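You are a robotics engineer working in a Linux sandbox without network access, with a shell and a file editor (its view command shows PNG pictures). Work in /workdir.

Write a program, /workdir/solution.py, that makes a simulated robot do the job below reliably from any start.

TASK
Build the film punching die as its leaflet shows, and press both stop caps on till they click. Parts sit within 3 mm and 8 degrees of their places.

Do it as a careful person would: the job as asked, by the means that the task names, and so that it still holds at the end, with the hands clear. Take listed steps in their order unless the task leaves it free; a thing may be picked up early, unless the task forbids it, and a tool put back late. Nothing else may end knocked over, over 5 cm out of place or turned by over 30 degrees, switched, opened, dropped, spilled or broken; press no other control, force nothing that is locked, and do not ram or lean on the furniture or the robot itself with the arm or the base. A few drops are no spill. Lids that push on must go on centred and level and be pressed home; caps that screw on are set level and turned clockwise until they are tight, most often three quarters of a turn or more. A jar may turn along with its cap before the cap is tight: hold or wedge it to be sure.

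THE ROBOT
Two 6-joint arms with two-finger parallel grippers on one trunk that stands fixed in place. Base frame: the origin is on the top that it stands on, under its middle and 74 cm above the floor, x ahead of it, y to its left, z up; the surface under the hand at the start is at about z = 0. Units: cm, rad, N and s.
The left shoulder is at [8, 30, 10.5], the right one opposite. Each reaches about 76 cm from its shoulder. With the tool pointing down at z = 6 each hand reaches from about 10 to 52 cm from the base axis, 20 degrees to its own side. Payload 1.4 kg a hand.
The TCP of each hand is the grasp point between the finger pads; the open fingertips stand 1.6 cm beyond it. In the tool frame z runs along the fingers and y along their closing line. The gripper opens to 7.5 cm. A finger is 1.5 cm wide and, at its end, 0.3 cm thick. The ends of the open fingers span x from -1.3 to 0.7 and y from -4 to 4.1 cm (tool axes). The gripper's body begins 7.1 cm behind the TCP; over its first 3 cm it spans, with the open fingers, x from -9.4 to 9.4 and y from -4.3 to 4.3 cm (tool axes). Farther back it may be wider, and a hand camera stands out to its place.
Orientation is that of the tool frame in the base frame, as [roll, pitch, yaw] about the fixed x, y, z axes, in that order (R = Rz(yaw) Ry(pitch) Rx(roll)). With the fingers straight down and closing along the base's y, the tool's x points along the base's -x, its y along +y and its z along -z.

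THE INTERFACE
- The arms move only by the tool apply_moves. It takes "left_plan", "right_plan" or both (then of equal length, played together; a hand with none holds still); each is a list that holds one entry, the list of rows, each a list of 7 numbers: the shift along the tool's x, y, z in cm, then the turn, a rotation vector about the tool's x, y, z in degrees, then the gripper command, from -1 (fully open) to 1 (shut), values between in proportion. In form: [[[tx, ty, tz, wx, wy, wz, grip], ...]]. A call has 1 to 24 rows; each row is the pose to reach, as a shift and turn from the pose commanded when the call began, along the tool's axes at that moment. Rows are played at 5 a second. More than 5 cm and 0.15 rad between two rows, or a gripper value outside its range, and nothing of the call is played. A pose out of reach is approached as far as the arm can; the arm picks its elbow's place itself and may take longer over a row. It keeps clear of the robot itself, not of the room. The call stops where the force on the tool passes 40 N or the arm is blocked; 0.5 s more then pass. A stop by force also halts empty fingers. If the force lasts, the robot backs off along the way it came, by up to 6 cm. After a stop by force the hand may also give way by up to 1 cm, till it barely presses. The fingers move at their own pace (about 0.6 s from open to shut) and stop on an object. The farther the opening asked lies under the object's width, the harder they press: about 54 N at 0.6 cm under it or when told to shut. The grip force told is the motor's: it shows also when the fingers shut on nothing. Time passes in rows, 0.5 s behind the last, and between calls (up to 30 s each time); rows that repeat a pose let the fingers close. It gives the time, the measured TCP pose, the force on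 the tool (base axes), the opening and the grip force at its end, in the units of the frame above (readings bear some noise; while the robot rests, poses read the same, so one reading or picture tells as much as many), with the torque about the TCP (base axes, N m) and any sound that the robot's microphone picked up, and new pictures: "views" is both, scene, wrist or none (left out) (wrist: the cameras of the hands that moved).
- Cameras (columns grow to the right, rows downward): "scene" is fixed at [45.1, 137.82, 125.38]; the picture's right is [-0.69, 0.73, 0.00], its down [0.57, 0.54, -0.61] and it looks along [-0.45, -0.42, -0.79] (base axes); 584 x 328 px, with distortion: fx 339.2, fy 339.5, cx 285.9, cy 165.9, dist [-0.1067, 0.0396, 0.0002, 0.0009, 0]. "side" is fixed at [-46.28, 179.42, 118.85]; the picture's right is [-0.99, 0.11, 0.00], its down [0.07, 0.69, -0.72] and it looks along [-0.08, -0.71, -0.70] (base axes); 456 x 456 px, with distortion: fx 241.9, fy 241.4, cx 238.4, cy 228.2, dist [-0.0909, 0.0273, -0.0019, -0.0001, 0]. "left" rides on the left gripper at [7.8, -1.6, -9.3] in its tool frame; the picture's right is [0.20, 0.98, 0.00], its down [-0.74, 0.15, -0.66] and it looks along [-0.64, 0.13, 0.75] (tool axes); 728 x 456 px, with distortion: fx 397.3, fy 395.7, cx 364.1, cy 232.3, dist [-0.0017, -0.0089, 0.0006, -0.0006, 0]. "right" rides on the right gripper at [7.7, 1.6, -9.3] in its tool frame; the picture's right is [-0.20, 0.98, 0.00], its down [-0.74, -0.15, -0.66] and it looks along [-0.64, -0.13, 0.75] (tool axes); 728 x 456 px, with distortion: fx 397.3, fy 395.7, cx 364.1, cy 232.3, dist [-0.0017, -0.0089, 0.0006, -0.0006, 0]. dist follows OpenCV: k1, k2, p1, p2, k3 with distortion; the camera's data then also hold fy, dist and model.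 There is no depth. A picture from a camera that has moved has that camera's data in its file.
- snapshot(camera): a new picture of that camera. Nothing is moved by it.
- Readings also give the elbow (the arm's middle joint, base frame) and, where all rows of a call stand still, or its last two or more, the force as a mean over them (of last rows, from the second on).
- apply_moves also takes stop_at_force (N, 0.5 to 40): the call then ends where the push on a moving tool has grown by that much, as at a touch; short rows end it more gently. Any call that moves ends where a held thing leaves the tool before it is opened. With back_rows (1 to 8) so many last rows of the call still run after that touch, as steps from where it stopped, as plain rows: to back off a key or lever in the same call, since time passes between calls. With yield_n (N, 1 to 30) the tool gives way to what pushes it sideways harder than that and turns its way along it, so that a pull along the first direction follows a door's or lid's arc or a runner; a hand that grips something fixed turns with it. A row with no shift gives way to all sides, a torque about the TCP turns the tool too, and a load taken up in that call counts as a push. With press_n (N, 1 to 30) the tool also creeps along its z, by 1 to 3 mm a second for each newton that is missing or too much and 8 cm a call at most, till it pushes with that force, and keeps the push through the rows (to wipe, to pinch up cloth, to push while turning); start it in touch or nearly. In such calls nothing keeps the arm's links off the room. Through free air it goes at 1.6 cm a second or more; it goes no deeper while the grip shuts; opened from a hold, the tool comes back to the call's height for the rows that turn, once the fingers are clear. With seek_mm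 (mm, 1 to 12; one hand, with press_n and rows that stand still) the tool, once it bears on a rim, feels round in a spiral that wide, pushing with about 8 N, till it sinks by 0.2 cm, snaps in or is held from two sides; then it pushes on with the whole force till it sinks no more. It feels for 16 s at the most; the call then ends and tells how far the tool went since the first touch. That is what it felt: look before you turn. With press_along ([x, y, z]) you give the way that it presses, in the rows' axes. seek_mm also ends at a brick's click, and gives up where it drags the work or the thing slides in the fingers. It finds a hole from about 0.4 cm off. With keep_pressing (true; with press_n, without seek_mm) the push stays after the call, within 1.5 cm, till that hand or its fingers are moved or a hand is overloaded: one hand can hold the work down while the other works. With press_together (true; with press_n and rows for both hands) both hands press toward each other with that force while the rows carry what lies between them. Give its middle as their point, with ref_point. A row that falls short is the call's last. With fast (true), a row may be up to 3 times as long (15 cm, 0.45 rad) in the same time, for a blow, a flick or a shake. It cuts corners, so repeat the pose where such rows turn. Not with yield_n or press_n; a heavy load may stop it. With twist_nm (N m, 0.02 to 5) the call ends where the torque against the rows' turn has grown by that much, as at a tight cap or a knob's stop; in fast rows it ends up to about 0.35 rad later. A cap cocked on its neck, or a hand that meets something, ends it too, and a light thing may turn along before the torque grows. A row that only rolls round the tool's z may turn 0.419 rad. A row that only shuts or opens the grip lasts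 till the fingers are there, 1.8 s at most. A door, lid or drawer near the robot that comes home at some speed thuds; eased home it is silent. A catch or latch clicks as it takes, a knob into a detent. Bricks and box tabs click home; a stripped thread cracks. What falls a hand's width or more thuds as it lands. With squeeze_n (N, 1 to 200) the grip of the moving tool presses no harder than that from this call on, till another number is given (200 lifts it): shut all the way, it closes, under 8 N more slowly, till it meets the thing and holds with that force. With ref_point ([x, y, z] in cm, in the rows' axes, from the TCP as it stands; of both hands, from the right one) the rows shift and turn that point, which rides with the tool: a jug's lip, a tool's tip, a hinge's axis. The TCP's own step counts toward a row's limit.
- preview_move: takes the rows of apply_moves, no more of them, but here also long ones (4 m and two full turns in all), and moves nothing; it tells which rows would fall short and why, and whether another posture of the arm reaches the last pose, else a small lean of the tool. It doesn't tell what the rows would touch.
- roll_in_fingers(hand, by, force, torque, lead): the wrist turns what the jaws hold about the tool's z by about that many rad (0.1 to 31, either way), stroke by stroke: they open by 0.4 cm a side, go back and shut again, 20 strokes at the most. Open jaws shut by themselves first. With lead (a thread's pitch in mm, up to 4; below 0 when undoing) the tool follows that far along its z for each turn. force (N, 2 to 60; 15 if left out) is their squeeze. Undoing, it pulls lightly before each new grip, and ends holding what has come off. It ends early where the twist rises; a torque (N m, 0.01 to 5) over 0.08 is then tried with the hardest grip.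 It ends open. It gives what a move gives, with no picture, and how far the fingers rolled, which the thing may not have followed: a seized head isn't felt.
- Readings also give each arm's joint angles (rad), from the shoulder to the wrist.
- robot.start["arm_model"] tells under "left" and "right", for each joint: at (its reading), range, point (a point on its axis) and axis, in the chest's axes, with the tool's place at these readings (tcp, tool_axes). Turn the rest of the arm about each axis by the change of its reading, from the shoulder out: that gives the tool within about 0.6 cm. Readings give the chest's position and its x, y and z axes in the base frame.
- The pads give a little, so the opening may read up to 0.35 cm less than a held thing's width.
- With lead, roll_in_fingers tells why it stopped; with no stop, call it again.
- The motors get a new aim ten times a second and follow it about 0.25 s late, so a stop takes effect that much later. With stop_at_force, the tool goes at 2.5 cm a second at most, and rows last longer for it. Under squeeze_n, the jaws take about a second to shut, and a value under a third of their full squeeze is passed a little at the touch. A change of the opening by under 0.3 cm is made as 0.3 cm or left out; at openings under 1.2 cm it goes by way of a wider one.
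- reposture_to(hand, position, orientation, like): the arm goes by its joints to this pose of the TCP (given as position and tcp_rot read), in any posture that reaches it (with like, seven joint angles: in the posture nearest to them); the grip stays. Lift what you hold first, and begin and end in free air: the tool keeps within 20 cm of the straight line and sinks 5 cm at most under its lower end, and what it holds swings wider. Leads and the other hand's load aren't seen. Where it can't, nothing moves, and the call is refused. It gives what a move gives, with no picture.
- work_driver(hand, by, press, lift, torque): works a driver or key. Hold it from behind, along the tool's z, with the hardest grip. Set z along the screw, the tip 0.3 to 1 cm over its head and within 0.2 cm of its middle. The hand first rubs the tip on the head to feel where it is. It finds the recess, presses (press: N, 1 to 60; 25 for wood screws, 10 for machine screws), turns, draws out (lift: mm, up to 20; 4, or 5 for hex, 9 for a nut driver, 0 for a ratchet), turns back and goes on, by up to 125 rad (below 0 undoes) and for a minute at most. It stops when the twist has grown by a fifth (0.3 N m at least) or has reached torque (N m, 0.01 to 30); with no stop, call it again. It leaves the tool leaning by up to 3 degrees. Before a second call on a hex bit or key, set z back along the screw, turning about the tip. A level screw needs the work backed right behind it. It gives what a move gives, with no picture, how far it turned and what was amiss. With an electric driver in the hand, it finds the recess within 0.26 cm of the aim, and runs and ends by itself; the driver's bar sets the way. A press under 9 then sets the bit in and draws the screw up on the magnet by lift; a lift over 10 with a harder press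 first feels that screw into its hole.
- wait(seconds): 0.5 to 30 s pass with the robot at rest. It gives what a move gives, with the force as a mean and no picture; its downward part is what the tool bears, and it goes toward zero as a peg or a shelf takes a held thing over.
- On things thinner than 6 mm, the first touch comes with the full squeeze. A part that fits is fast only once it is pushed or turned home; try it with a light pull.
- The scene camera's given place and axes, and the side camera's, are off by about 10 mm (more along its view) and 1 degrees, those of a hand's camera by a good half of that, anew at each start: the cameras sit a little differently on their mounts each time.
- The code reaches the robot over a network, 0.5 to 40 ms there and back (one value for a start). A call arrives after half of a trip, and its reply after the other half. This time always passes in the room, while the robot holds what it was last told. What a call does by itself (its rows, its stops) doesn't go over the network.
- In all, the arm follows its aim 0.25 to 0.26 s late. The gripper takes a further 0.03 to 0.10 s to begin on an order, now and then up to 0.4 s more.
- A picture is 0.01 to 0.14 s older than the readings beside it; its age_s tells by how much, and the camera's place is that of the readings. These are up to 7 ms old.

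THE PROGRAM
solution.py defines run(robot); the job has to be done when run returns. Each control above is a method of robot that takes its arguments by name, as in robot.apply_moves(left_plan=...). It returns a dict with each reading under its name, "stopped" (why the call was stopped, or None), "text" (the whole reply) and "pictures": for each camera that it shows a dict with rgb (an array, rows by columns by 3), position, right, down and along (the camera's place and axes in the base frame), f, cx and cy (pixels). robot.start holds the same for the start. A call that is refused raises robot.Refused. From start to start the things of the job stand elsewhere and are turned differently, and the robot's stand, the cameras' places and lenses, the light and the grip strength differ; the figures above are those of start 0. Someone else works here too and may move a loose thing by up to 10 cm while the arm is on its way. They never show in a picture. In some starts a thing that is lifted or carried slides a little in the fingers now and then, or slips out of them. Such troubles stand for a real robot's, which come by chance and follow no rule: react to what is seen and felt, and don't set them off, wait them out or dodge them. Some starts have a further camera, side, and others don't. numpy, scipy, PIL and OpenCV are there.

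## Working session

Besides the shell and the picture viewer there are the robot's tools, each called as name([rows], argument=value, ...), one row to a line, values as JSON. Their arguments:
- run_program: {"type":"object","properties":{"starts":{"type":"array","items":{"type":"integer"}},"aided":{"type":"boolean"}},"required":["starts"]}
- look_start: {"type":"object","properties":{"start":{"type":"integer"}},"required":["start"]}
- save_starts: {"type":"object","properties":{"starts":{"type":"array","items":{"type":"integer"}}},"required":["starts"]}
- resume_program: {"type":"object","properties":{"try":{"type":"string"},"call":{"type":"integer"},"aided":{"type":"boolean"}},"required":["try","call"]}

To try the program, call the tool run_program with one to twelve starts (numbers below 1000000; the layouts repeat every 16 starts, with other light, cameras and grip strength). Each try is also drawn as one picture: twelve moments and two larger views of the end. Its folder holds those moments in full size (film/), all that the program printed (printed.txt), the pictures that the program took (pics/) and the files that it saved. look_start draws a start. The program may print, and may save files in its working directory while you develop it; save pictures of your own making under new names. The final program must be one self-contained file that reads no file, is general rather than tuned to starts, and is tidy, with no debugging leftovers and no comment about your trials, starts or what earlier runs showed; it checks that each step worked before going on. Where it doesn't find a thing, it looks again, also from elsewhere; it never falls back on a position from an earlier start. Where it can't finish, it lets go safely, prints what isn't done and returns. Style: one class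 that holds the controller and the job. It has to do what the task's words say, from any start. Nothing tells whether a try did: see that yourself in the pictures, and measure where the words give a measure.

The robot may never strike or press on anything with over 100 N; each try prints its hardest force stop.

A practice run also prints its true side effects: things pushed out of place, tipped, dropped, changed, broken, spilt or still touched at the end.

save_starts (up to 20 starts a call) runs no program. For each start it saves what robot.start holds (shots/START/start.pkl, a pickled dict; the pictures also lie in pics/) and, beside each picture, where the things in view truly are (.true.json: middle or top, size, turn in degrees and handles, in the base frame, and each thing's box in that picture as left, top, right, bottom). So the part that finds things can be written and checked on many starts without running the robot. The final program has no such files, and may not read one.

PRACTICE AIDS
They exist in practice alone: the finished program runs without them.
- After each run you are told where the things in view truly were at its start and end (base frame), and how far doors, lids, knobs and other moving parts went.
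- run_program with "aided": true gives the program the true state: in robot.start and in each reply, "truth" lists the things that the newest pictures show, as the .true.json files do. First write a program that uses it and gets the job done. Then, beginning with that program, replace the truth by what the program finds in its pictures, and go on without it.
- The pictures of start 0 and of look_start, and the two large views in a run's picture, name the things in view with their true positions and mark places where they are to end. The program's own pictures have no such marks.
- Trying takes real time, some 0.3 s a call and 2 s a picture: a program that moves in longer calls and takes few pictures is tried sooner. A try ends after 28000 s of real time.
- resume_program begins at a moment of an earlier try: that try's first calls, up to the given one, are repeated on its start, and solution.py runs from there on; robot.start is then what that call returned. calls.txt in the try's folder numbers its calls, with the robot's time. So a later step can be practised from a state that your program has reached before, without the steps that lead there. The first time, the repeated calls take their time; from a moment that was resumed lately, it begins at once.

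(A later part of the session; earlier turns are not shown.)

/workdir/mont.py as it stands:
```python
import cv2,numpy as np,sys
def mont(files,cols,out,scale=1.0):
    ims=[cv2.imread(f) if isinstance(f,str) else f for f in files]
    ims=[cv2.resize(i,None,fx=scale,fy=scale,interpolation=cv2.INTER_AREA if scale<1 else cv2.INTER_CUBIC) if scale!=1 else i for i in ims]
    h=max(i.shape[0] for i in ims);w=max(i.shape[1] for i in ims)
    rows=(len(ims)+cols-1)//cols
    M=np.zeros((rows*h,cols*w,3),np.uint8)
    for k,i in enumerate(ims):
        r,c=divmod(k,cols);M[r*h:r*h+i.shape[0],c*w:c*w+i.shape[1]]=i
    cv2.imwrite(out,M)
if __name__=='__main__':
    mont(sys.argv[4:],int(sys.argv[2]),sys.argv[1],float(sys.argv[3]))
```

View /workdir/v/a.png

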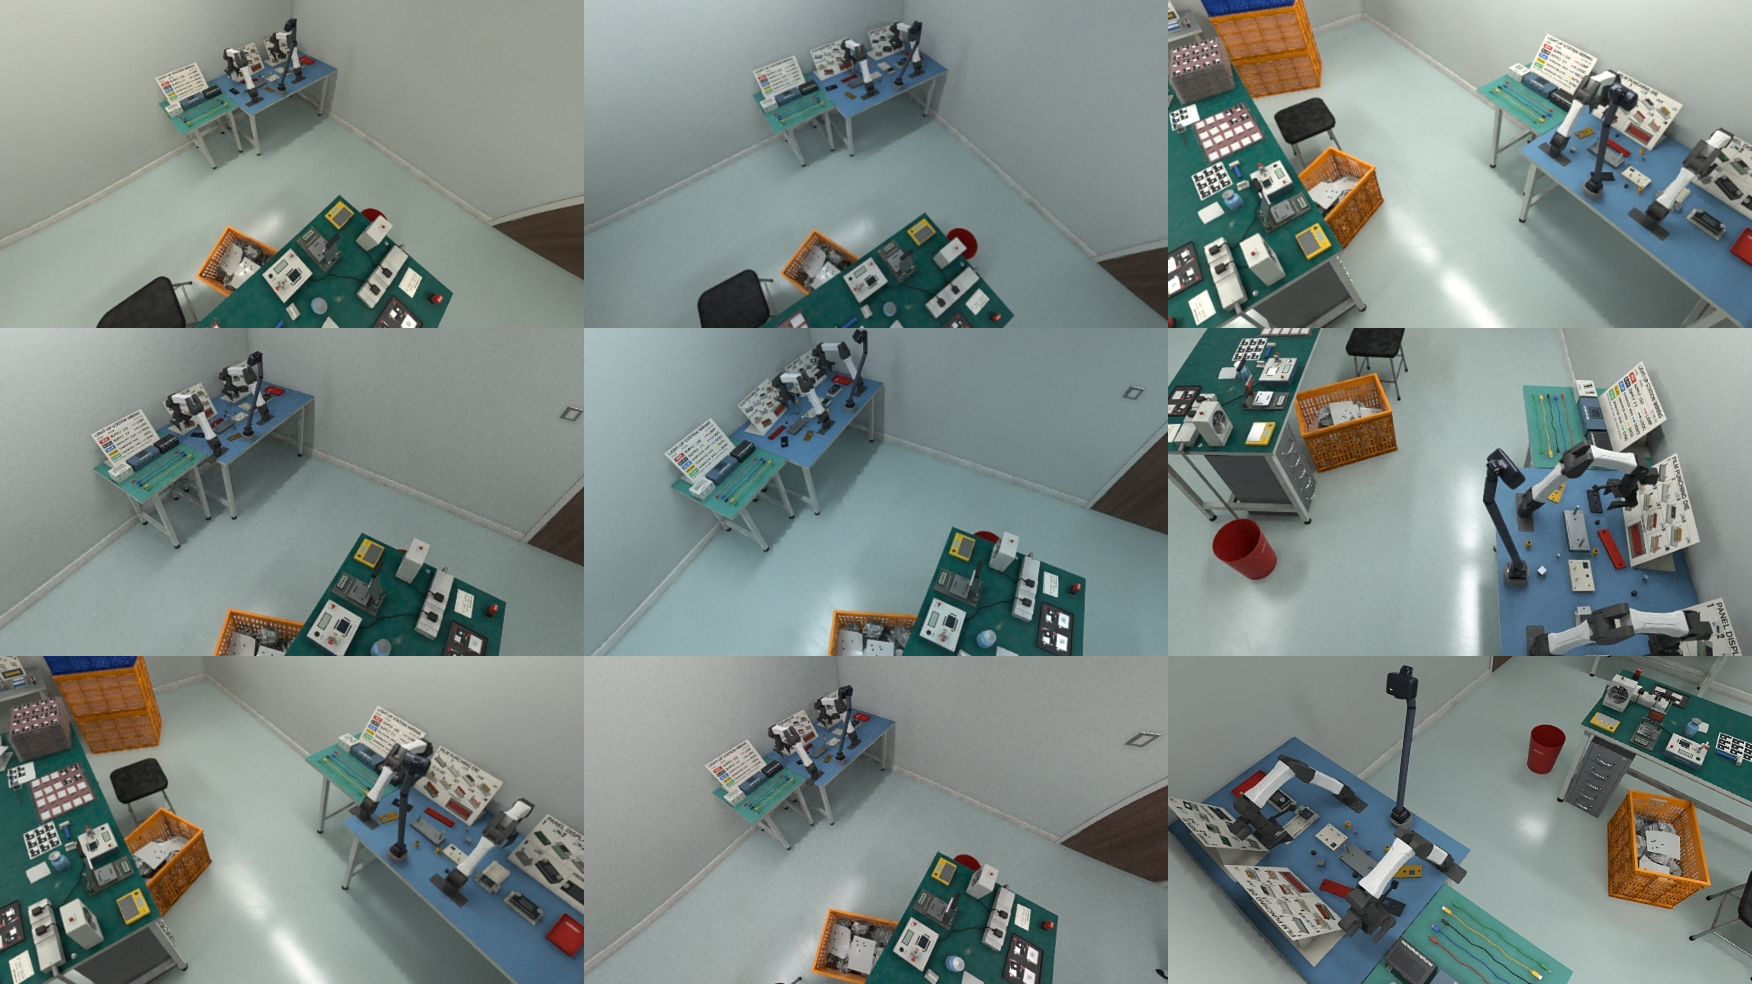

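View /workdir/v/b.png

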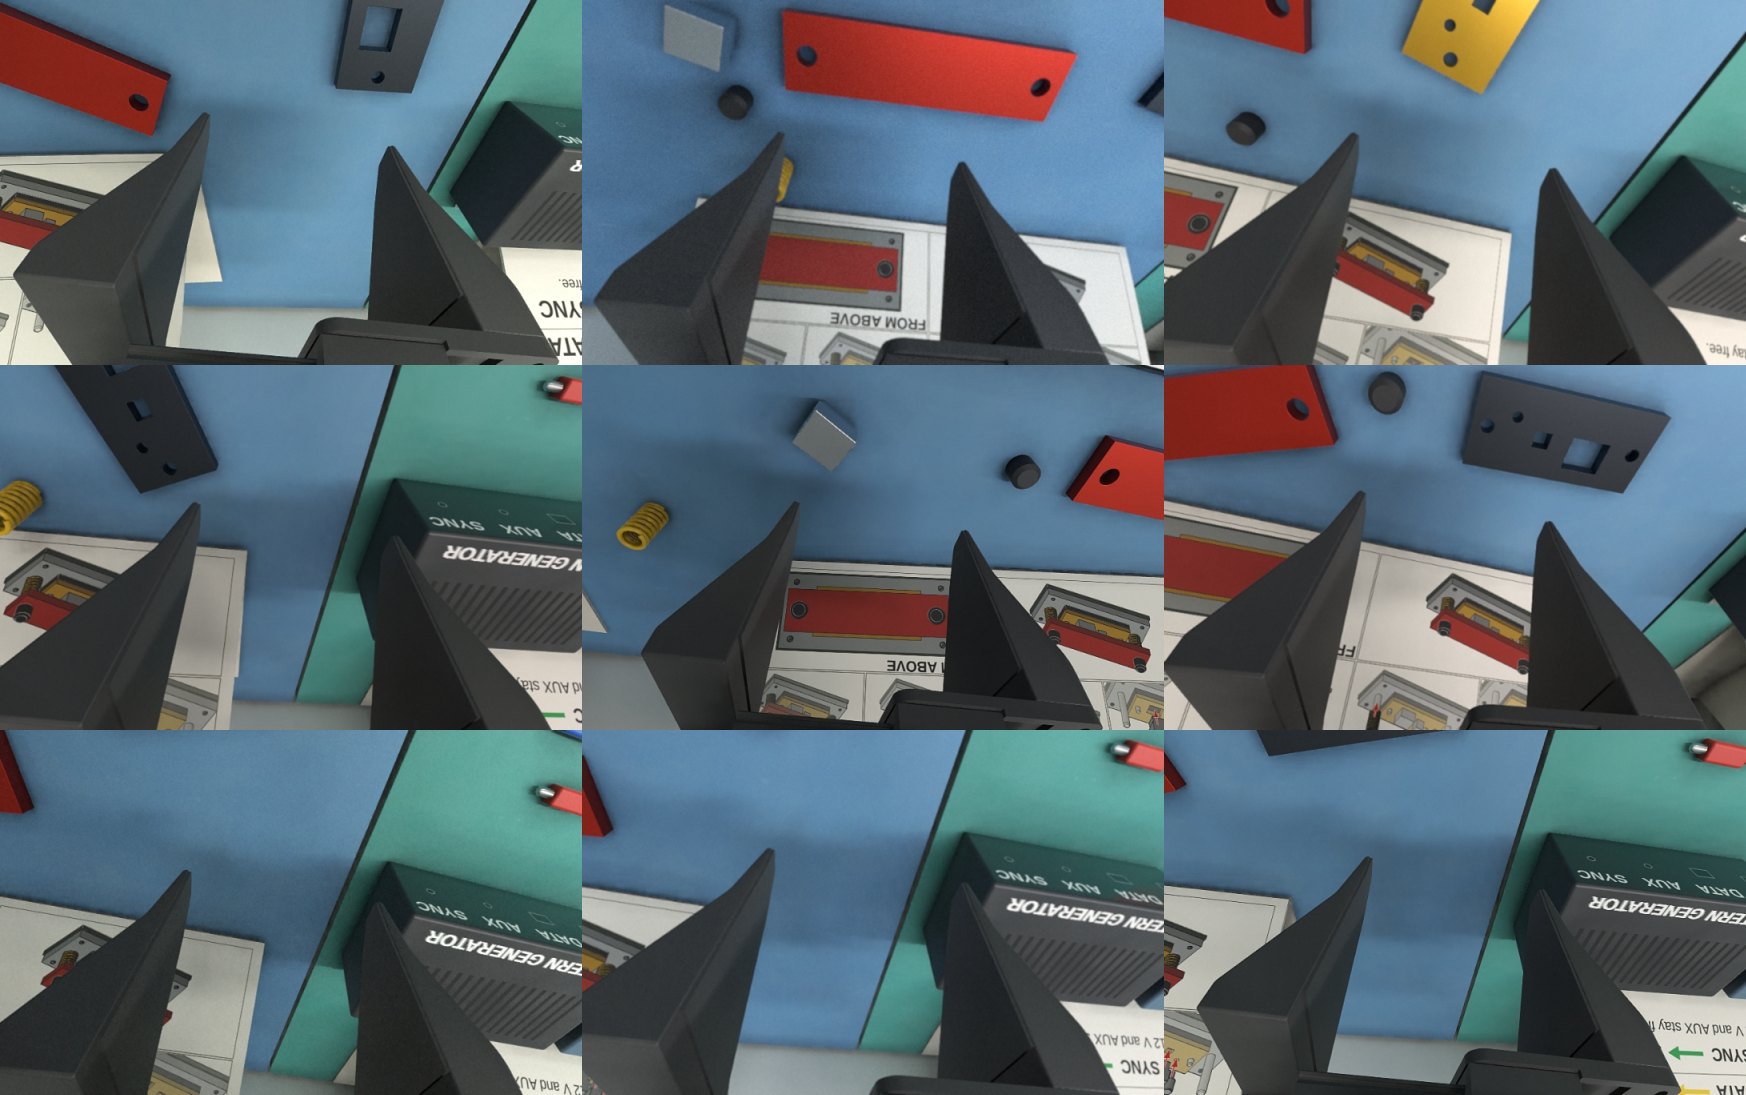

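```bash
cd /workdir; cat > solution.py <<'E'
import numpy as np, pickle, os, sys, time
from scipy.spatial.transform import Rotation as Rot
def Rm(rpy): return Rot.from_euler('xyz',rpy).as_matrix()
def down(yaw=0,pitch=0):
    return Rot.from_euler('z',yaw,degrees=True).as_matrix()@Rot.from_euler('y',-pitch,degrees=True).as_matrix()@np.diag([-1.,1,-1])
def run(robot):
    print(os.getcwd(), os.listdir('.'), sys.path, [a for a in dir(robot) if not a.startswith('_')])
    s=robot.start
    cmd={h:(np.array(s[h+'_position']),Rm(s[h+'_tcp_rot'])) for h in('left','right')}
    log=[]
    def move(h,p,R,g=-1,views='wrist'):
        p0,R0=cmd[h]; p=np.array(p,float)
        d=R0.T@(p-p0); w=Rot.from_matrix(R0.T@R).as_rotvec()
        n=int(max(np.linalg.norm(d)/4,np.linalg.norm(w)/0.13))+1
        rows=[list(d*k/n)+list(np.degrees(w)*k/n)+[g] for k in range(1,n+1)]
        rows+=rows[-1:]
        r=robot.apply_moves(**{h+'_plan':[rows]},views=views)
        cmd[h]=(p,R)
        print('CMD',h,p,Rot.from_matrix(R).as_euler('xyz').round(3)); print(r['text'])
        log.append(r)
        return r
    move('left',[33,30,30],down())
    move('left',[28,36,35],down(0,25))
    move('left',[36,26,35],down(0,35))
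    move('left',[36,44,35],down(0,35))
    move('left',[36,26,25],down(0,30))
    move('left',[36,44,25],down(0,30))
    move('left',[30,30,32],down(0,-20))
    move('left',[30,15,28],down(-30,-20))
    move('left',[30,45,28],down(30,-20))
    move('left',[30,30,28],down(0,-20),g=1)
    print(log[-1].keys())
    pickle.dump(log,open('log.pkl','wb'))
E
```

```text
(no output)
```

run_program(starts=[0], aided=true)

```text
start 0: the program ran to its end; ended at 17 s after 10 calls; force stops 0; side effects: none; picture: runs/002_start0/film.png
truly, at the start (base frame, cm): black die plate middle [34.2, 64.0, 0.5], turned 168.0 degrees; brass guide plate middle [10.4, 52.2, 0.4], turned 57.0 degrees; red top plate middle [40.8, 29.3, 0.6], turned 58.0 degrees; window punch middle [40.3, 52.3, 1.7], turned 51.0 degrees; yellow die spring middle [13.7, 26.8, 1.9], turned -72.0 degrees; yellow die spring middle [18.9, 9.0, 1.9], turned 141.0 degrees; black stop cap middle [48.5, 12.4, 0.9], turned 107.0 degrees; black stop cap middle [39.5, 10.8, 0.9], turned -126.0 degrees; scrap tray middle [31.5, -39.0, 1.1], turned -90.0 degrees; black front bezel middle [28.0, -19.0, 3.8], turned -90.0 degrees; new screen middle [28.0, -19.0, 2.6], turned -90.0 degrees; display leaflet middle [58.9, -19.0, 13.3], turned -90.0 degrees; punching die leaflet middle [61.6, 36.2, 13.3], turned -88.0 degrees; cracked screen middle [25.5, 0.5, 1.6], turned -87.0 degrees
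truly, at the end (base frame, cm): black die plate middle [34.2, 64.0, 0.5], turned 168.0 degrees; brass guide plate middle [10.4, 52.2, 0.4], turned 57.0 degrees; red top plate middle [40.8, 29.3, 0.6], turned 58.0 degrees; window punch middle [40.3, 52.3, 1.7], turned 51.0 degrees; yellow die spring middle [13.7, 26.8, 1.9], turned -72.0 degrees; yellow die spring middle [18.9, 9.0, 1.9], turned 141.0 degrees; black stop cap middle [48.5, 12.4, 0.9], turned 107.0 degrees; scrap tray middle [31.5, -39.0, 1.1], turned -90.0 degrees; black front bezel middle [28.0, -19.0, 3.8], turned -90.0 degrees; new screen middle [28.0, -19.0, 2.6], turned -90.0 degrees; display leaflet middle [58.9, -19.0, 13.3], turned -90.0 degrees; punching die leaflet middle [61.6, 36.2, 13.3], turned -88.0 degrees; cracked screen middle [25.5, 0.5, 1.6], turned -87.0 degrees
.49
right_finger_force: 0.0
right_joint angles: [0.009, 0.452, 0.0, 1.286, 1.428, 1.566, 0.007]
right_elbow: [19.5, -29.88, 34.3]
left joints allow a turn about the tool's z of: [1.92, -2.269]
chest position: [0.02, -0.01, 10.5]
chest axes: [[1.0, 0.0, 0.0], [0.0, 1.0, 0.0], [0.0, 0.0, 1.0]]
CMD left [30. 45. 28.] [ 3.142 -0.349 -2.618]
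time_s: 15.0
left_position: [38.47, 46.84, 11.42]
left_tcp_rot: [-3.019, -0.059, -2.754]
left_ft_force: [-6.4, -4.4, -2.8]
left_moment: [0.1, -0.03, -0.02]
left_gripper_width: 7.49
left_finger_force: 0.0
left_joint angles: [-0.515, 0.635, 0.0, 1.045, 1.534, 1.457, -0.127]
left_elbow: [21.4, 38.7, 31.71]
left hand out of reach, approached as far as the arm can: row 9 (row 9: joint 4 at its end (1 is at the shoulder); short by 3.2 cm and 0.105 rad)
right_position: [39.7, -29.59, 12.18]
right_tcp_rot: [3.137, -0.025, -3.14]
right_ft_force: [-1.2, 0.0, -0.5]
right_moment: [-0.01, 0.01, -0.02]
right_gripper_width: 7.49
right_finger_force: 0.0
right_joint angles: [0.009, 0.452, 0.0, 1.286, 1.429, 1.566, 0.007]
right_elbow: [19.5, -29.88, 34.3]
left joints allow a turn about the tool's z of: [1.92, -2.269]
chest position: [0.02, -0.01, 10.5]
chest axes: [[1.0, 0.0001, 0.0], [-0.0001, 1.0, 0.0], [0.0, 0.0, 1.0]]
CMD left [30. 30. 28.] [ 3.142 -0.349  3.142]
time_s: 16.8
left_position: [37.05, 31.73, 10.66]
left_tcp_rot: [3.119, -0.045, 3.039]
left_ft_force: [2.5, 0.0, 1.1]
left_moment: [-0.05, 0.02, -0.03]
left_gripper_width: 0.0
left_finger_force: 41.7
left_joint angles: [-0.023, 0.358, 0.0, 1.485, 1.342, 1.599, -0.126]
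left_elbow: [17.2, 30.28, 35.19]
right_position: [39.7, -29.61, 12.18]
right_tcp_rot: [3.137, -0.025, -3.14]
right_ft_force: [-0.9, 0.4, -0.2]
right_moment: [0.01, 0.0, 0.03]
right_gripper_width: 7.49
right_finger_force: 0.1
right_joint angles: [0.009, 0.452, 0.0, 1.286, 1.428, 1.566, 0.007]
right_elbow: [19.5, -29.88, 34.3]
left joints allow a turn about the tool's z of: [1.92, -2.269]
chest position: [0.02, -0.01, 10.5]
chest axes: [[1.0, 0.0, 0.0], [0.0, 1.0, 0.0], [0.0, 0.0, 1.0]]
dict_keys(['stopped', 'text', 'time_s', 'left_position', 'left_tcp_rot', 'left_ft_force', 'left_moment', 'left_gripper_width', 'left_finger_force', 'left_joint angles', 'left_elbow', 'right_position', 'right_tcp_rot', 'right_ft_force', 'right_moment', 'right_gripper_width', 'right_finger_force', 'right_joint angles', 'right_elbow', "left joints allow a turn about the tool's z of", 'chest position', 'chest axes', 'truth', 'pictures'])
```

```bash
cd /workdir; ls -R runs/002_start0 | head -70; cat runs/002_start0/calls.txt | cut -c1-300; grep -v '^right\|^chest' runs/002_start0/printed.txt | cut -c1-400
```

```text
runs/002_start0:
calls.txt
film
film.png
log.pkl
pics
printed.txt
solution.py

runs/002_start0/film:
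00_0s.png
01_0s.png
02_6s.png
03_6s.png
04_6s.png
05_11s.png
06_11s.png
07_17s.png
08_17s.png
09_17s.png
10_17s.png
11_17s.png

runs/002_start0/pics:
000_left.json
000_left.png
000_right.json
000_right.png
000_scene.json
000_scene.png
000_side.json
000_side.png
001_left.json
001_left.png
002_left.json
002_left.png
003_left.json
003_left.png
004_left.json
004_left.png
006_left.json
006_left.png
007_left.json
007_left.png
008_left.json
008_left.png
010_left.json
010_left.png
011_left.json
011_left.png
012_left.json
012_left.png
1 1.0 s apply_moves
2 2.5 s apply_moves
3 4.0 s apply_moves
4 5.8 s apply_moves
5 7.7 s apply_moves
6 9.4 s apply_moves
7 11.0 s apply_moves
8 12.7 s apply_moves
9 15.0 s apply_moves
10 16.8 s apply_moves
CMD left [33. 30. 30.] [3.142 0.    3.142]
time_s: 1.0
left_position: [38.18, 29.7, 15.62]
left_tcp_rot: [-3.138, -0.014, -3.141]
left_ft_force: [-1.0, -0.4, -2.2]
left_moment: [0.0, -0.05, 0.03]
left_gripper_width: 7.49
left_finger_force: 0.2
left_joint angles: [0.007, 0.394, 0.0, 1.229, 1.532, 1.566, 0.007]
left_elbow: [18.21, 29.91, 34.9]
left hand out of reach, approached as far as the arm can: row 2 (row 2: joint 4 at its end (1 is at the shoulder); short by 3.5 cm and 0.0 rad)
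left joints allow a turn about the tool's z of: [2.094, -2.094]
CMD left [28. 36. 35.] [3.142 0.436 3.142]
time_s: 2.5
left_position: [33.37, 35.72, 20.81]
left_tcp_rot: [3.14, 0.421, -3.138]
left_ft_force: [2.1, -0.5, 3.0]
left_moment: [-0.02, 0.09, 0.05]
left_gripper_width: 7.49
left_finger_force: 0.0
left_joint angles: [-0.227, -0.14, 0.0, 1.632, 1.237, 1.482, -0.204]
left_elbow: [4.41, 29.6, 36.59]
left joints allow a turn about the tool's z of: [1.92, -2.443]
CMD left [36. 26. 35.] [3.142 0.611 3.142]
time_s: 4.0
left_position: [40.93, 25.87, 20.8]
left_tcp_rot: [-3.138, 0.602, 3.141]
left_ft_force: [-0.1, 0.8, 0.5]
left_moment: [0.02, 0.03, -0.05]
left_gripper_width: 7.49
left_finger_force: 0.1
left_joint angles: [0.14, -0.044, 0.0, 1.606, 0.983, 1.646, 0.115]
left_elbow: [6.8, 29.9, 36.9]
left joints allow a turn about the tool's z of: [2.269, -1.92]
CMD left [36. 44. 35.] [3.142 0.611 3.142]
time_s: 5.8
left_position: [41.18, 43.66, 20.43]
left_tcp_rot: [3.14, 0.611, -3.138]
left_ft_force: [-1.3, -0.9, -2.2]
left_moment: [0.0, -0.03, 0.03]
left_gripper_width: 7.49
left_finger_force: 0.1
left_joint angles: [-0.436, 0.068, 0.0, 1.503, 1.005, 1.328, -0.361]
left_elbow: [9.41, 31.6, 36.79]
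left joints allow a turn about the tool's z of: [1.745, -2.443]
CMD left [36. 26. 25.] [3.142 0.524 3.142]
time_s: 7.7
left_position: [41.12, 25.87, 11.25]
left_tcp_rot: [-3.137, 0.52, 3.14]
left_ft_force: [0.1, -0.4, 2.1]
left_moment: [-0.02, 0.05, -0.05]
left_gripper_width: 7.49
left_finger_force: 0.0
left_joint angles: [0.131, 0.007, 0.0, 1.906, 0.71, 1.628, 0.112]
left_elbow: [8.19, 29.69, 36.9]
left joints allow a turn about the tool's z of: [2.269, -1.92]
CMD left [36. 44. 25.] [3.142 0.524 3.142]
time_s: 9.4
left_position: [41.11, 43.61, 10.55]
left_tcp_rot: [3.142, 0.518, -3.14]
left_ft_force: [-1.4, -1.5, -1.2]
left_moment: [0.03, -0.05, 0.06]
left_gripper_width: 7.49
left_finger_force: 0.0
left_joint angles: [-0.417, 0.119, 0.0, 1.812, 0.731, 1.372, -0.365]
left_elbow: [10.71, 32.1, 36.69]
left joints allow a turn about the tool's z of: [1.745, -2.443]
CMD left [30. 30. 32.] [ 3.142 -0.349  3.142]
time_s: 11.0
left_position: [37.18, 34.88, 15.14]
left_tcp_rot: [-3.134, -0.037, -3.141]
left_ft_force: [-3.6, 0.3, -1.7]
left_moment: [-0.05, -0.02, -0.03]
left_gripper_width: 7.49
left_finger_force: 0.0
left_joint angles: [-0.138, 0.386, 0.0, 1.265, 1.529, 1.569, -0.138]
left_elbow: [17.81, 31.6, 35.0]
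left hand out of reach, approached as far as the arm can: row 5 (row 5: joint 4 at its end (1 is at the shoulder); short by 1.3 cm and 0.07 rad)
left joints allow a turn about the tool's z of: [1.92, -2.269]
CMD left [30. 15. 28.] [-3.142 -0.349  2.618]
time_s: 12.7
left_position: [38.6, 19.65, 11.32]
left_tcp_rot: [2.995, -0.077, 2.649]
left_ft_force: [-3.3, 1.3, -0.8]
left_moment: [-0.05, -0.01, 0.0]
left_gripper_width: 7.49
left_finger_force: 0.0
left_joint angles: [0.394, 0.503, 0.0, 1.265, 1.436, 1.724, -0.098]
left_elbow: [19.61, 24.28, 33.6]
left joints allow a turn about the tool's z of: [1.92, -2.269]
CMD left [30. 45. 28.] [ 3.142 -0.349 -2.618]
time_s: 15.0
left_position: [38.47, 46.84, 11.42]
left_tcp_rot: [-3.019, -0.059, -2.754]
left_ft_force: [-6.4, -4.4, -2.8]
left_moment: [0.1, -0.03, -0.02]
left_gripper_width: 7.49
left_finger_force: 0.0
left_joint angles: [-0.515, 0.635, 0.0, 1.045, 1.534, 1.457, -0.127]
left_elbow: [21.4, 38.7, 31.71]
left hand out of reach, approached as far as the arm can: row 9 (row 9: joint 4 at its end (1 is at the shoulder); short by 3.2 cm and 0.105 rad)
left joints allow a turn about the tool's z of: [1.92, -2.269]
CMD left [30. 30. 28.] [ 3.142 -0.349  3.142]
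time_s: 16.8
left_position: [37.05, 31.73, 10.66]
left_tcp_rot: [3.119, -0.045, 3.039]
left_ft_force: [2.5, 0.0, 1.1]
left_moment: [-0.05, 0.02, -0.03]
left_gripper_width: 0.0
left_finger_force: 41.7
left_joint angles: [-0.023, 0.358, 0.0, 1.485, 1.342, 1.599, -0.126]
left_elbow: [17.2, 30.28, 35.19]
left joints allow a turn about the tool's z of: [1.92, -2.269]
dict_keys(['stopped', 'text', 'time_s', 'left_position', 'left_tcp_rot', 'left_ft_force', 'left_moment', 'left_gripper_width', 'left_finger_force', 'left_joint angles', 'left_elbow', 'right_position', 'right_tcp_rot', 'right_ft_force', 'right_moment', 'right_gripper_width', 'right_finger_force', 'right_joint angles', 'right_elbow', "left joints allow a turn about the tool's z of", 'chest position'
```

View /workdir/runs/002_start0/film.png

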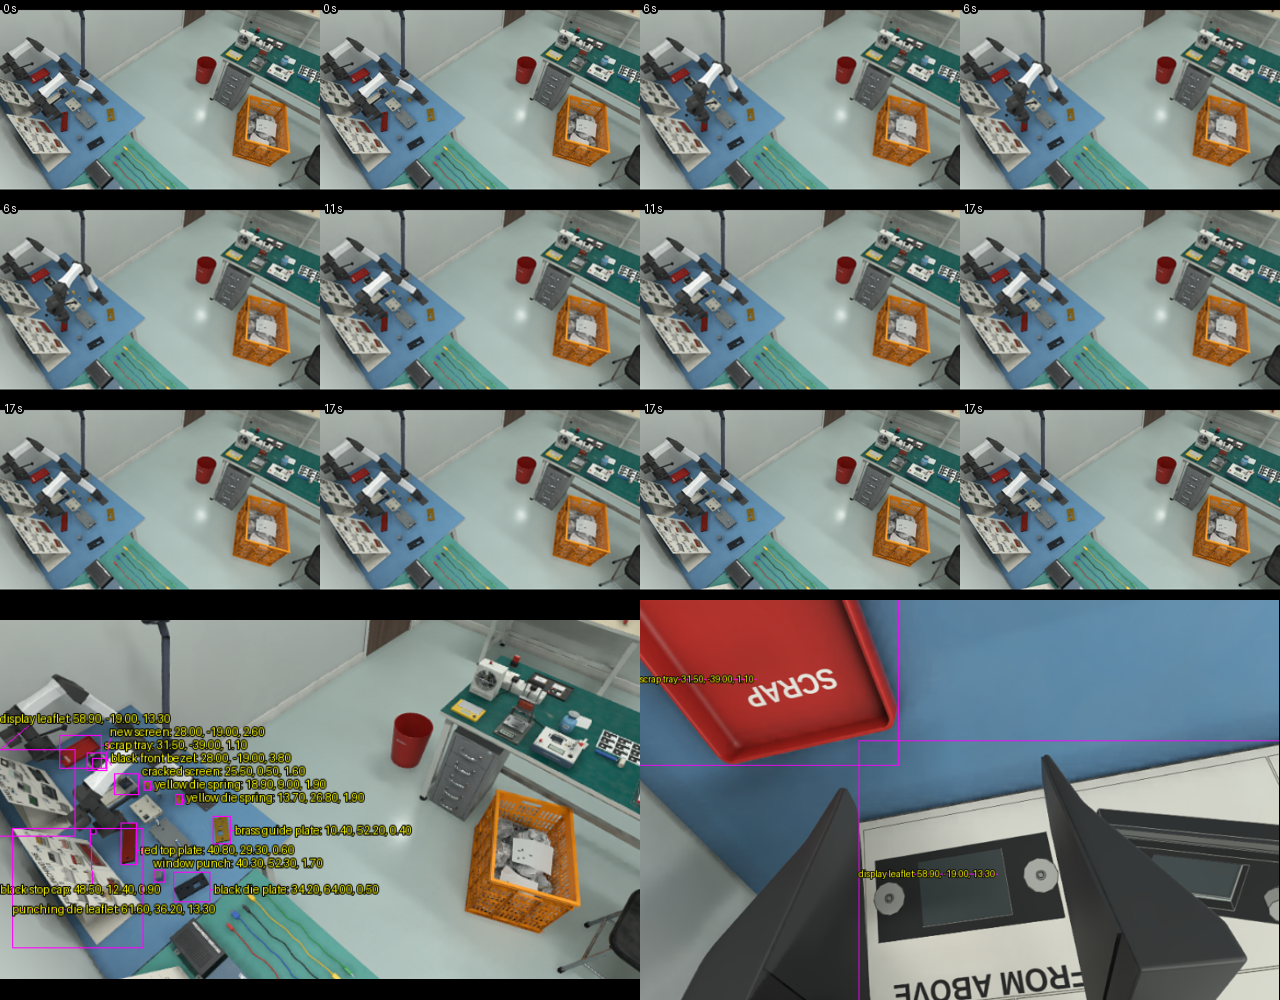

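```bash
cd /workdir; python3 - <<'E'
import cv2
from mont import mont
P='runs/002_start0/pics/'
mont([cv2.imread(P+f'{k:03d}_left.png')[::-1,::-1].copy() for k in (2,3,4,6)],2,'v/a.png',1.3)
mont([cv2.imread(P+f'{k:03d}_left.png')[::-1,::-1].copy() for k in (1,7,8,10,11,12)],2,'v/b.png',1)
E
```

```text
(no output)
```

View /workdir/v/a.png

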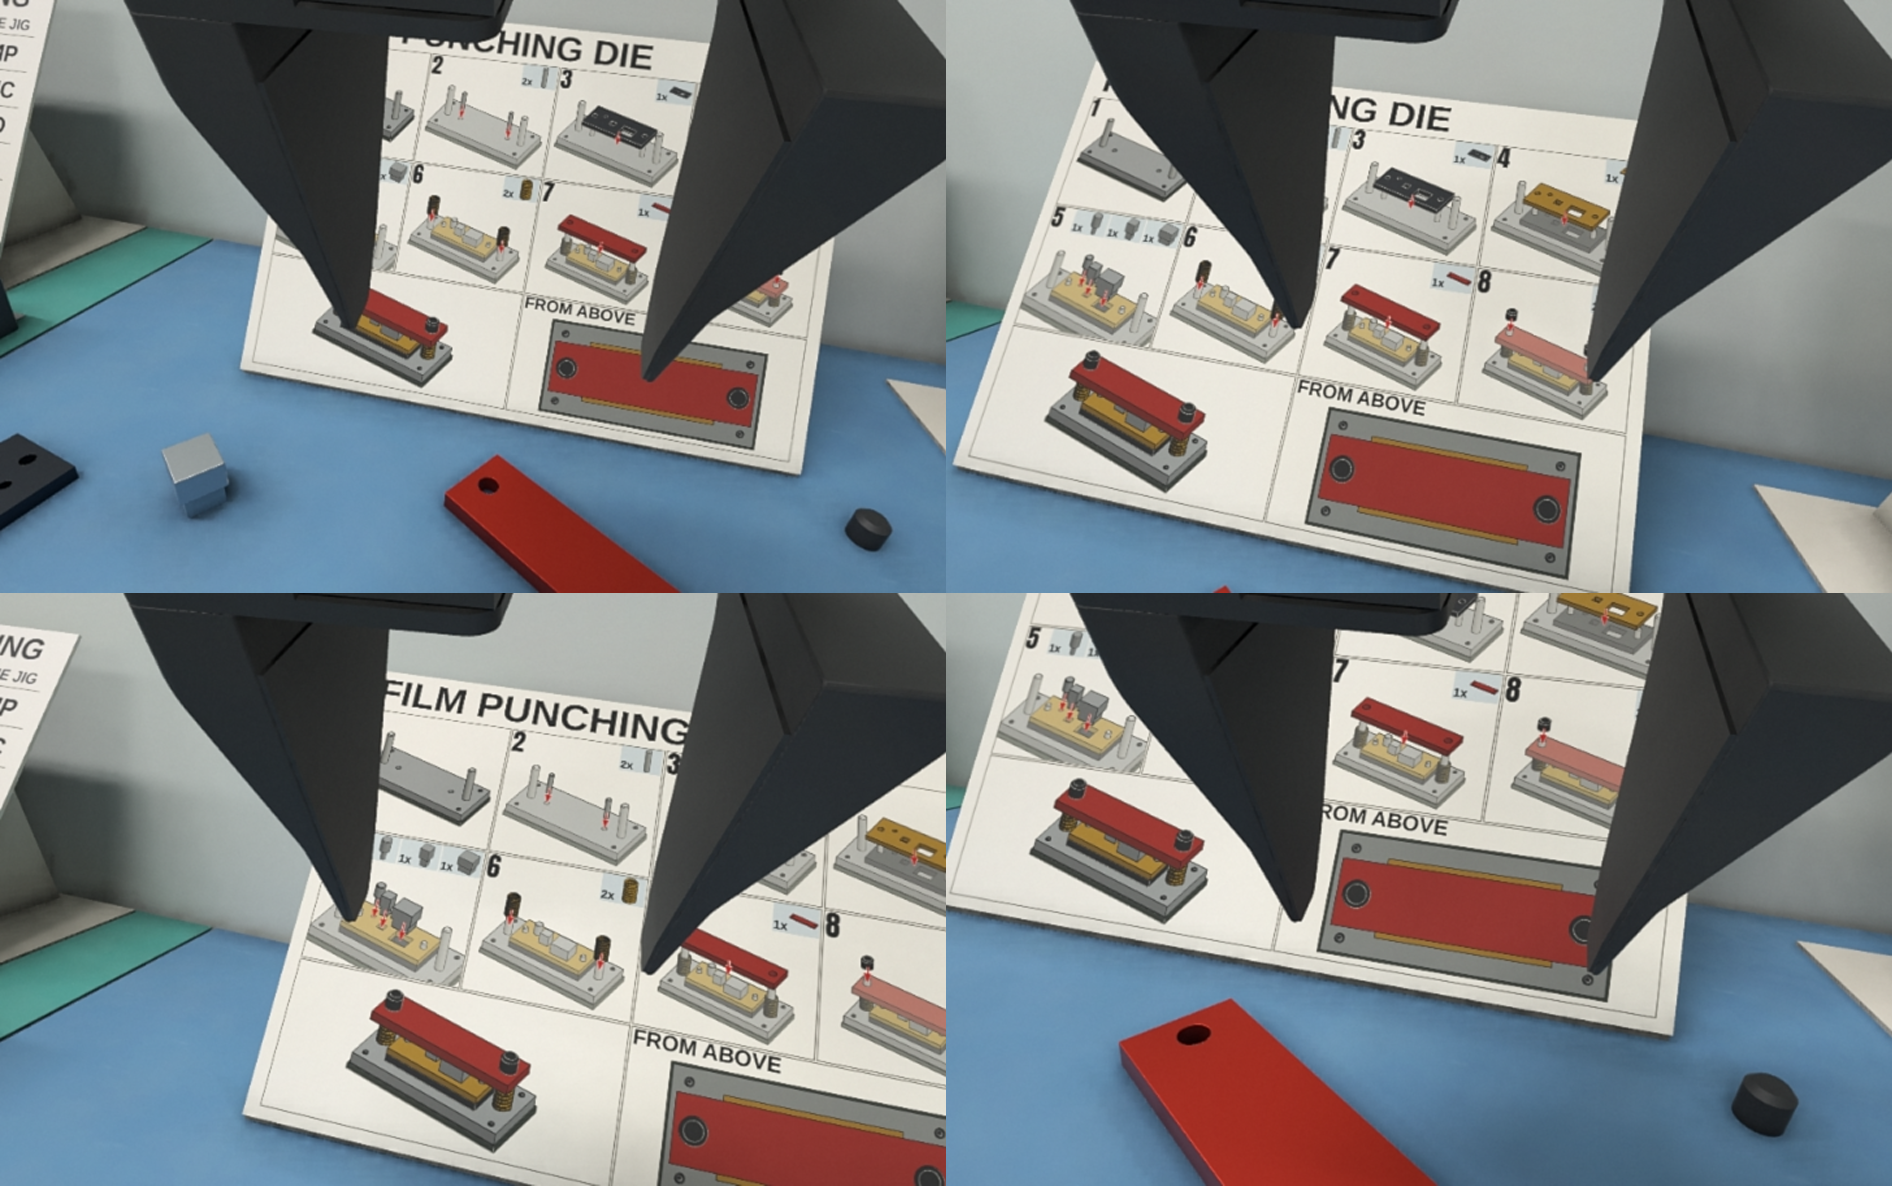

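View /workdir/v/b.png

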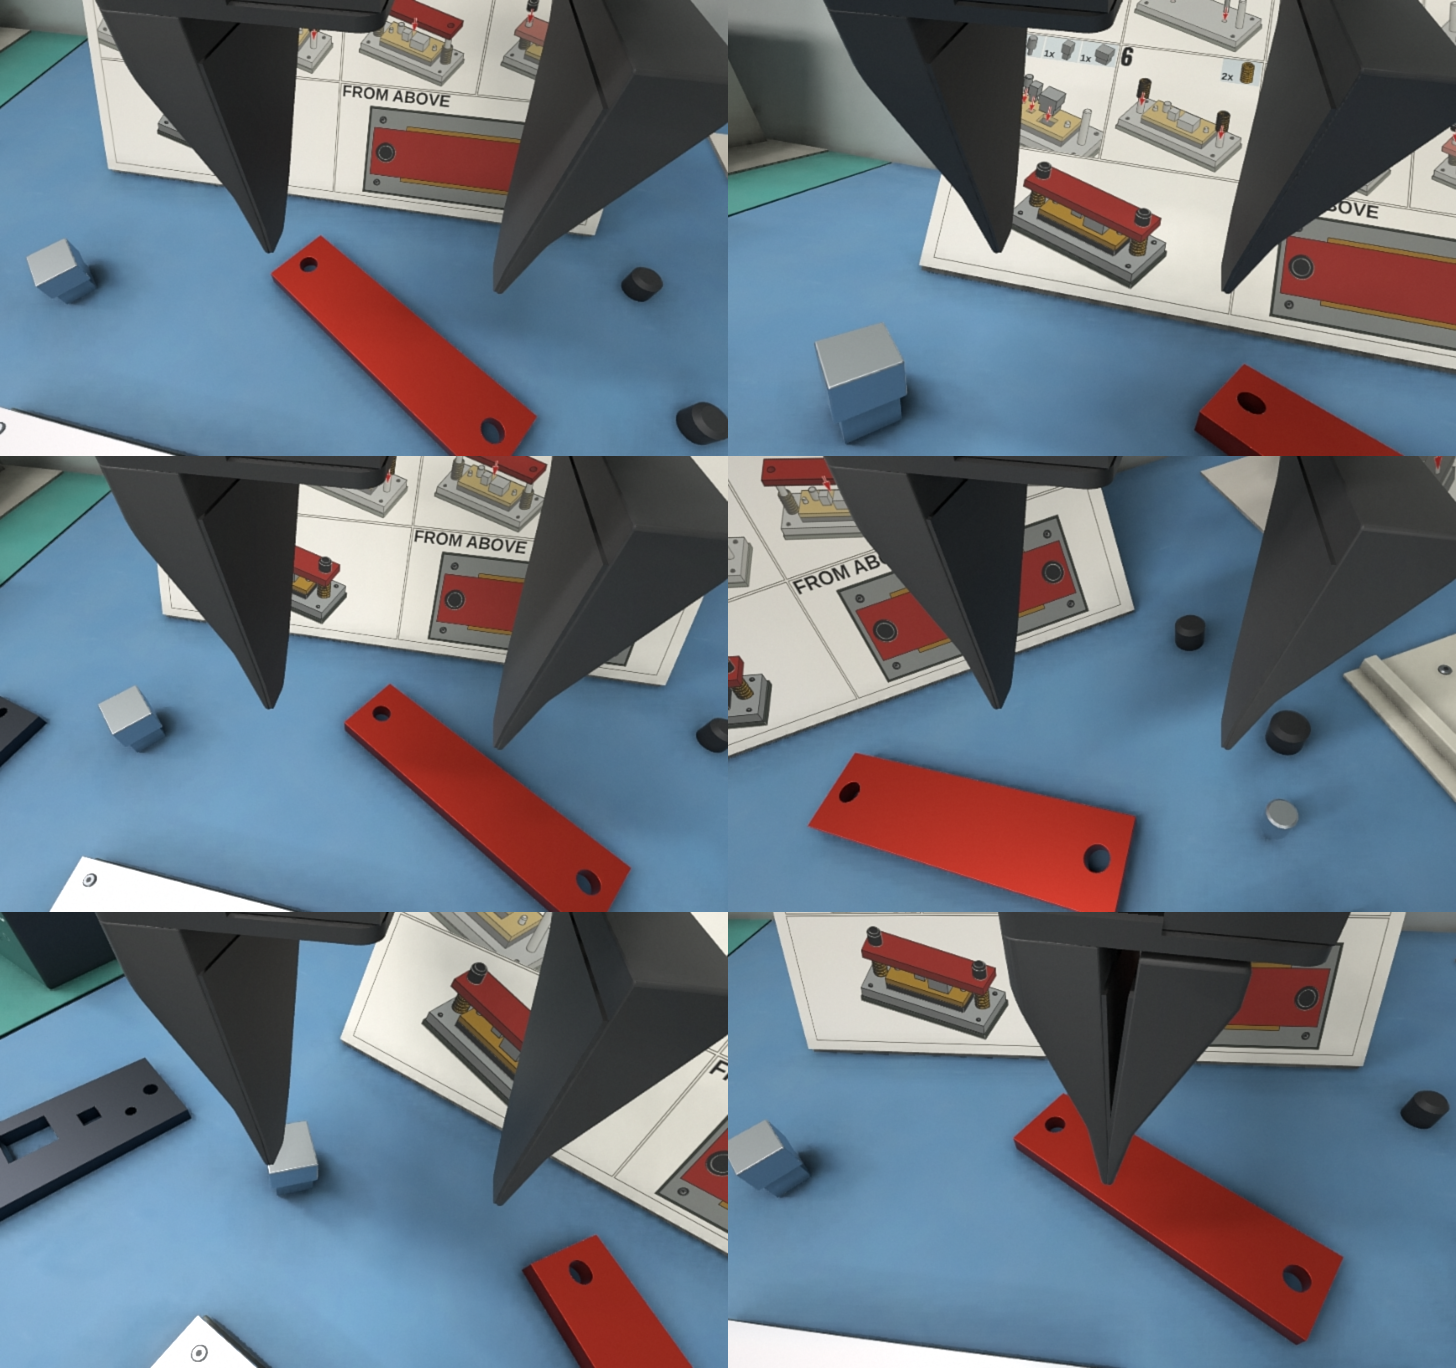

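```bash
cd /workdir; python3 - <<'E'
import pickle
L=pickle.load(open('runs/002_start0/log.pkl','rb'))
for r in L:
    print(type(r['truth']), [ (t['name'],t['centre']) for t in (r['truth'] if isinstance(r['truth'],list) else r['truth']['things'])][:30])
print(L[7]['truth'])
E
```

```text
<class 'list'> [('black die plate', [34.2, 64.0, 0.5]), ('brass guide plate', [10.4, 52.2, 0.4]), ('red top plate', [40.8, 29.3, 0.6]), ('window punch', [40.3, 52.3, 1.7]), ('yellow die spring', [13.7, 26.8, 1.9]), ('yellow die spring', [18.9, 9.0, 1.9]), ('black stop cap', [48.5, 12.4, 0.9]), ('black stop cap', [39.5, 10.8, 0.9]), ('scrap tray', [31.5, -39.0, 1.1]), ('black front bezel', [28.0, -19.0, 3.8]), ('new screen', [28.0, -19.0, 2.6]), ('display leaflet', [58.9, -19.0, 13.3]), ('punching die leaflet', [61.6, 36.2, 13.3]), ('cracked screen', [25.5, 0.5, 1.6])]
<class 'list'> [('black die plate', [34.2, 64.0, 0.5]), ('brass guide plate', [10.4, 52.2, 0.4]), ('red top plate', [40.8, 29.3, 0.6]), ('window punch', [40.3, 52.3, 1.7]), ('yellow die spring', [13.7, 26.8, 1.9]), ('yellow die spring', [18.9, 9.0, 1.9]), ('black stop cap', [48.5, 12.4, 0.9]), ('scrap tray', [31.5, -39.0, 1.1]), ('black front bezel', [28.0, -19.0, 3.8]), ('new screen', [28.0, -19.0, 2.6]), ('display leaflet', [58.9, -19.0, 13.3]), ('punching die leaflet', [61.6, 36.2, 13.3]), ('cracked screen', [25.5, 0.5, 1.6])]
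<class 'list'> [('black die plate', [34.2, 64.0, 0.5]), ('brass guide plate', [10.4, 52.2, 0.4]), ('red top plate', [40.8, 29.3, 0.6]), ('window punch', [40.3, 52.3, 1.7]), ('yellow die spring', [13.7, 26.8, 1.9]), ('yellow die spring', [18.9, 9.0, 1.9]), ('scrap tray', [31.5, -39.0, 1.1]), ('black front bezel', [28.0, -19.0, 3.8]), ('new screen', [28.0, -19.0, 2.6]), ('display leaflet', [58.9, -19.0, 13.3]), ('punching die leaflet', [61.6, 36.2, 13.3]), ('cracked screen', [25.5, 0.5, 1.6])]
<class 'list'> [('black die plate', [34.2, 64.0, 0.5]), ('brass guide plate', [10.4, 52.2, 0.4]), ('red top plate', [40.8, 29.3, 0.6]), ('window punch', [40.3, 52.3, 1.7]), ('yellow die spring', [13.7, 26.8, 1.9]), ('yellow die spring', [18.9, 9.0, 1.9]), ('scrap tray', [31.5, -39.0, 1.1]), ('black front bezel', [28.0, -19.0, 3.8]), ('new screen', [28.0, -19.0, 2.6]), ('display leaflet', [58.9, -19.0, 13.3]), ('punching die leaflet', [61.6, 36.2, 13.3]), ('cracked screen', [25.5, 0.5, 1.6])]
<class 'list'> [('black die plate', [34.2, 64.0, 0.5]), ('brass guide plate', [10.4, 52.2, 0.4]), ('red top plate', [40.8, 29.3, 0.6]), ('window punch', [40.3, 52.3, 1.7]), ('yellow die spring', [13.7, 26.8, 1.9]), ('yellow die spring', [18.9, 9.0, 1.9]), ('black stop cap', [48.5, 12.4, 0.9]), ('scrap tray', [31.5, -39.0, 1.1]), ('black front bezel', [28.0, -19.0, 3.8]), ('new screen', [28.0, -19.0, 2.6]), ('display leaflet', [58.9, -19.0, 13.3]), ('punching die leaflet', [61.6, 36.2, 13.3]), ('cracked screen', [25.5, 0.5, 1.6])]
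<class 'list'> [('black die plate', [34.2, 64.0, 0.5]), ('brass guide plate', [10.4, 52.2, 0.4]), ('red top plate', [40.8, 29.3, 0.6]), ('window punch', [40.3, 52.3, 1.7]), ('yellow die spring', [13.7, 26.8, 1.9]), ('yellow die spring', [18.9, 9.0, 1.9]), ('scrap tray', [31.5, -39.0, 1.1]), ('black front bezel', [28.0, -19.0, 3.8]), ('new screen', [28.0, -19.0, 2.6]), ('punching die leaflet', [61.6, 36.2, 13.3]), ('display leaflet', [58.9, -19.0, 13.3]), ('cracked screen', [25.5, 0.5, 1.6]), ('blue plug', [29.9, 84.3, 0.6]), ('red plug', [34.0, 86.3, 0.6])]
<class 'list'> [('black die plate', [34.2, 64.0, 0.5]), ('brass guide plate', [10.4, 52.2, 0.4]), ('red top plate', [40.8, 29.3, 0.6]), ('window punch', [40.3, 52.3, 1.7]), ('yellow die spring', [13.7, 26.8, 1.9]), ('yellow die spring', [18.9, 9.0, 1.9]), ('black stop cap', [48.5, 12.4, 0.9]), ('scrap tray', [31.5, -39.0, 1.1]), ('black front bezel', [28.0, -19.0, 3.8]), ('new screen', [28.0, -19.0, 2.6]), ('display leaflet', [58.9, -19.0, 13.3]), ('punching die leaflet', [61.6, 36.2, 13.3]), ('cracked screen', [25.5, 0.5, 1.6])]
<class 'list'> [('black die plate', [34.2, 64.0, 0.5]), ('brass guide plate', [10.4, 52.2, 0.4]), ('red top plate', [40.8, 29.3, 0.6]), ('window punch', [40.3, 52.3, 1.7]), ('pilot punch', [35.2, 14.3, 1.7]), ('yellow die spring', [13.7, 26.8, 1.9]), ('yellow die spring', [18.9, 9.0, 1.9]), ('black stop cap', [48.5, 12.4, 0.9]), ('black stop cap', [39.5, 10.8, 0.9]), ('scrap tray', [31.5, -39.0, 1.1]), ('black front bezel', [28.0, -19.0, 3.8]), ('new screen', [28.0, -19.0, 2.6]), ('display leaflet', [58.9, -19.0, 13.3]), ('cracked screen', [25.5, 0.5, 1.6]), ('punching die leaflet', [61.6, 36.2, 13.3])]
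<class 'list'> [('black die plate', [34.2, 64.0, 0.5]), ('brass guide plate', [10.4, 52.2, 0.4]), ('red top plate', [40.8, 29.3, 0.6]), ('window punch', [40.3, 52.3, 1.7]), ('yellow die spring', [13.7, 26.8, 1.9]), ('yellow die spring', [18.9, 9.0, 1.9]), ('scrap tray', [31.5, -39.0, 1.1]), ('black front bezel', [28.0, -19.0, 3.8]), ('new screen', [28.0, -19.0, 2.6]), ('display leaflet', [58.9, -19.0, 13.3]), ('punching die leaflet', [61.6, 36.2, 13.3]), ('cracked screen', [25.5, 0.5, 1.6]), ('blue plug', [29.9, 84.3, 0.6]), ('red plug', [34.0, 86.3, 0.6]), ('yellow plug', [21.7, 83.5, 0.6]), ('black plug', [25.8, 85.5, 0.6])]
<class 'list'> [('black die plate', [34.2, 64.0, 0.5]), ('brass guide plate', [10.4, 52.2, 0.4]), ('red top plate', [40.8, 29.3, 0.6]), ('window punch', [40.3, 52.3, 1.7]), ('yellow die spring', [13.7, 26.8, 1.9]), ('yellow die spring', [18.9, 9.0, 1.9]), ('black stop cap', [48.5, 12.4, 0.9]), ('scrap tray', [31.5, -39.0, 1.1]), ('black front bezel', [28.0, -19.0, 3.8]), ('new screen', [28.0, -19.0, 2.6]), ('display leaflet', [58.9, -19.0, 13.3]), ('punching die leaflet', [61.6, 36.2, 13.3]), ('cracked screen', [25.5, 0.5, 1.6])]
[{'name': 'black die plate', 'centre': [34.2, 64.0, 0.5], 'size': [12.0, 5.6, 1.0], 'yaw': 168.0, 'tilt': 0, 'foot_top_z': [0.0, 1.0]}, {'name': 'brass guide plate', 'centre': [10.4, 52.2, 0.4], 'size': [12.0, 5.6, 0.8], 'yaw': 57.0, 'tilt': 0, 'foot_top_z': [0.0, 0.8]}, {'name': 'red top plate', 'centre': [40.8, 29.3, 0.6], 'size': [18.4, 4.8, 1.2], 'yaw': 58.0, 'tilt': 0, 'foot_top_z': [0.0, 1.2]}, {'name': 'window punch', 'centre': [40.3, 52.3, 1.7], 'size': [3.0, 2.6, 3.3], 'yaw': 51.0, 'tilt': 0, 'foot_top_z': [0.0, 3.3]}, {'name': 'pilot punch', 'centre': [35.2, 14.3, 1.7], 'size': [1.3, 1.3, 3.3], 'yaw': -44.0, 'tilt':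 0, 'foot_top_z': [0.0, 3.3]}, {'name': 'yellow die spring', 'centre': [13.7, 26.8, 1.9], 'size': [2.1, 2.1, 3.8], 'yaw': -72.0, 'tilt': 0, 'foot_top_z': [0.0, 3.8]}, {'name': 'yellow die spring', 'centre': [18.9, 9.0, 1.9], 'size': [2.1, 2.1, 3.8], 'yaw': 141.0, 'tilt': 0, 'foot_top_z': [0.0, 3.8]}, {'name': 'black stop cap', 'centre': [48.5, 12.4, 0.9], 'size': [2.0, 2.0, 1.8], 'yaw': 107.0, 'tilt': 0, 'foot_top_z': [0.0, 1.8]}, {'name': 'black stop cap', 'centre': [39.5, 10.8, 0.9], 'size': [2.0, 2.0, 1.8], 'yaw': -126.0, 'tilt': 0, 'foot_top_z': [0.0, 1.8]}, {'name': 'scrap tray', 'centre': [31.5, -39.0, 1.1], 'size': [12.0, 19.0, 2.2], 'yaw': -90.0, 'tilt': 0, 'foot_top_z': [0.0, 2.2]}, {'name': 'black front bezel', 'centre': [28.0, -19.0, 3.8], 'size': [13.2, 6.0, 0.8], 'yaw': -90.0, 'tilt': 0, 'foot_top_z': [3.4, 4.2]}, {'name': 'new screen', 'centre': [28.0, -19.0, 2.6], 'size': [12.8, 5.2, 0.8], 'yaw': -90.0, 'tilt': 0, 'foot_top_z': [2.2, 3.0]}, {'name': 'display leaflet', 'centre': [58.9, -19.0, 13.3], 'size': [42.0, 19.3, 26.5], 'yaw': -90.0, 'tilt': 0, 'foot_top_z': [0.0, 26.5]}, {'name': 'cracked screen', 'centre': [25.5, 0.5, 1.6], 'size': [12.8, 5.2, 0.8], 'yaw': -87.0, 'tilt': 0, 'foot_top_z': [1.2, 2.0]}, {'name': 'punching die leaflet', 'centre': [61.6, 36.2, 13.3], 'size': [42.0, 19.3, 26.5], 'yaw': -88.0, 'tilt': 0, 'foot_top_z': [0.0, 26.5]}]
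```

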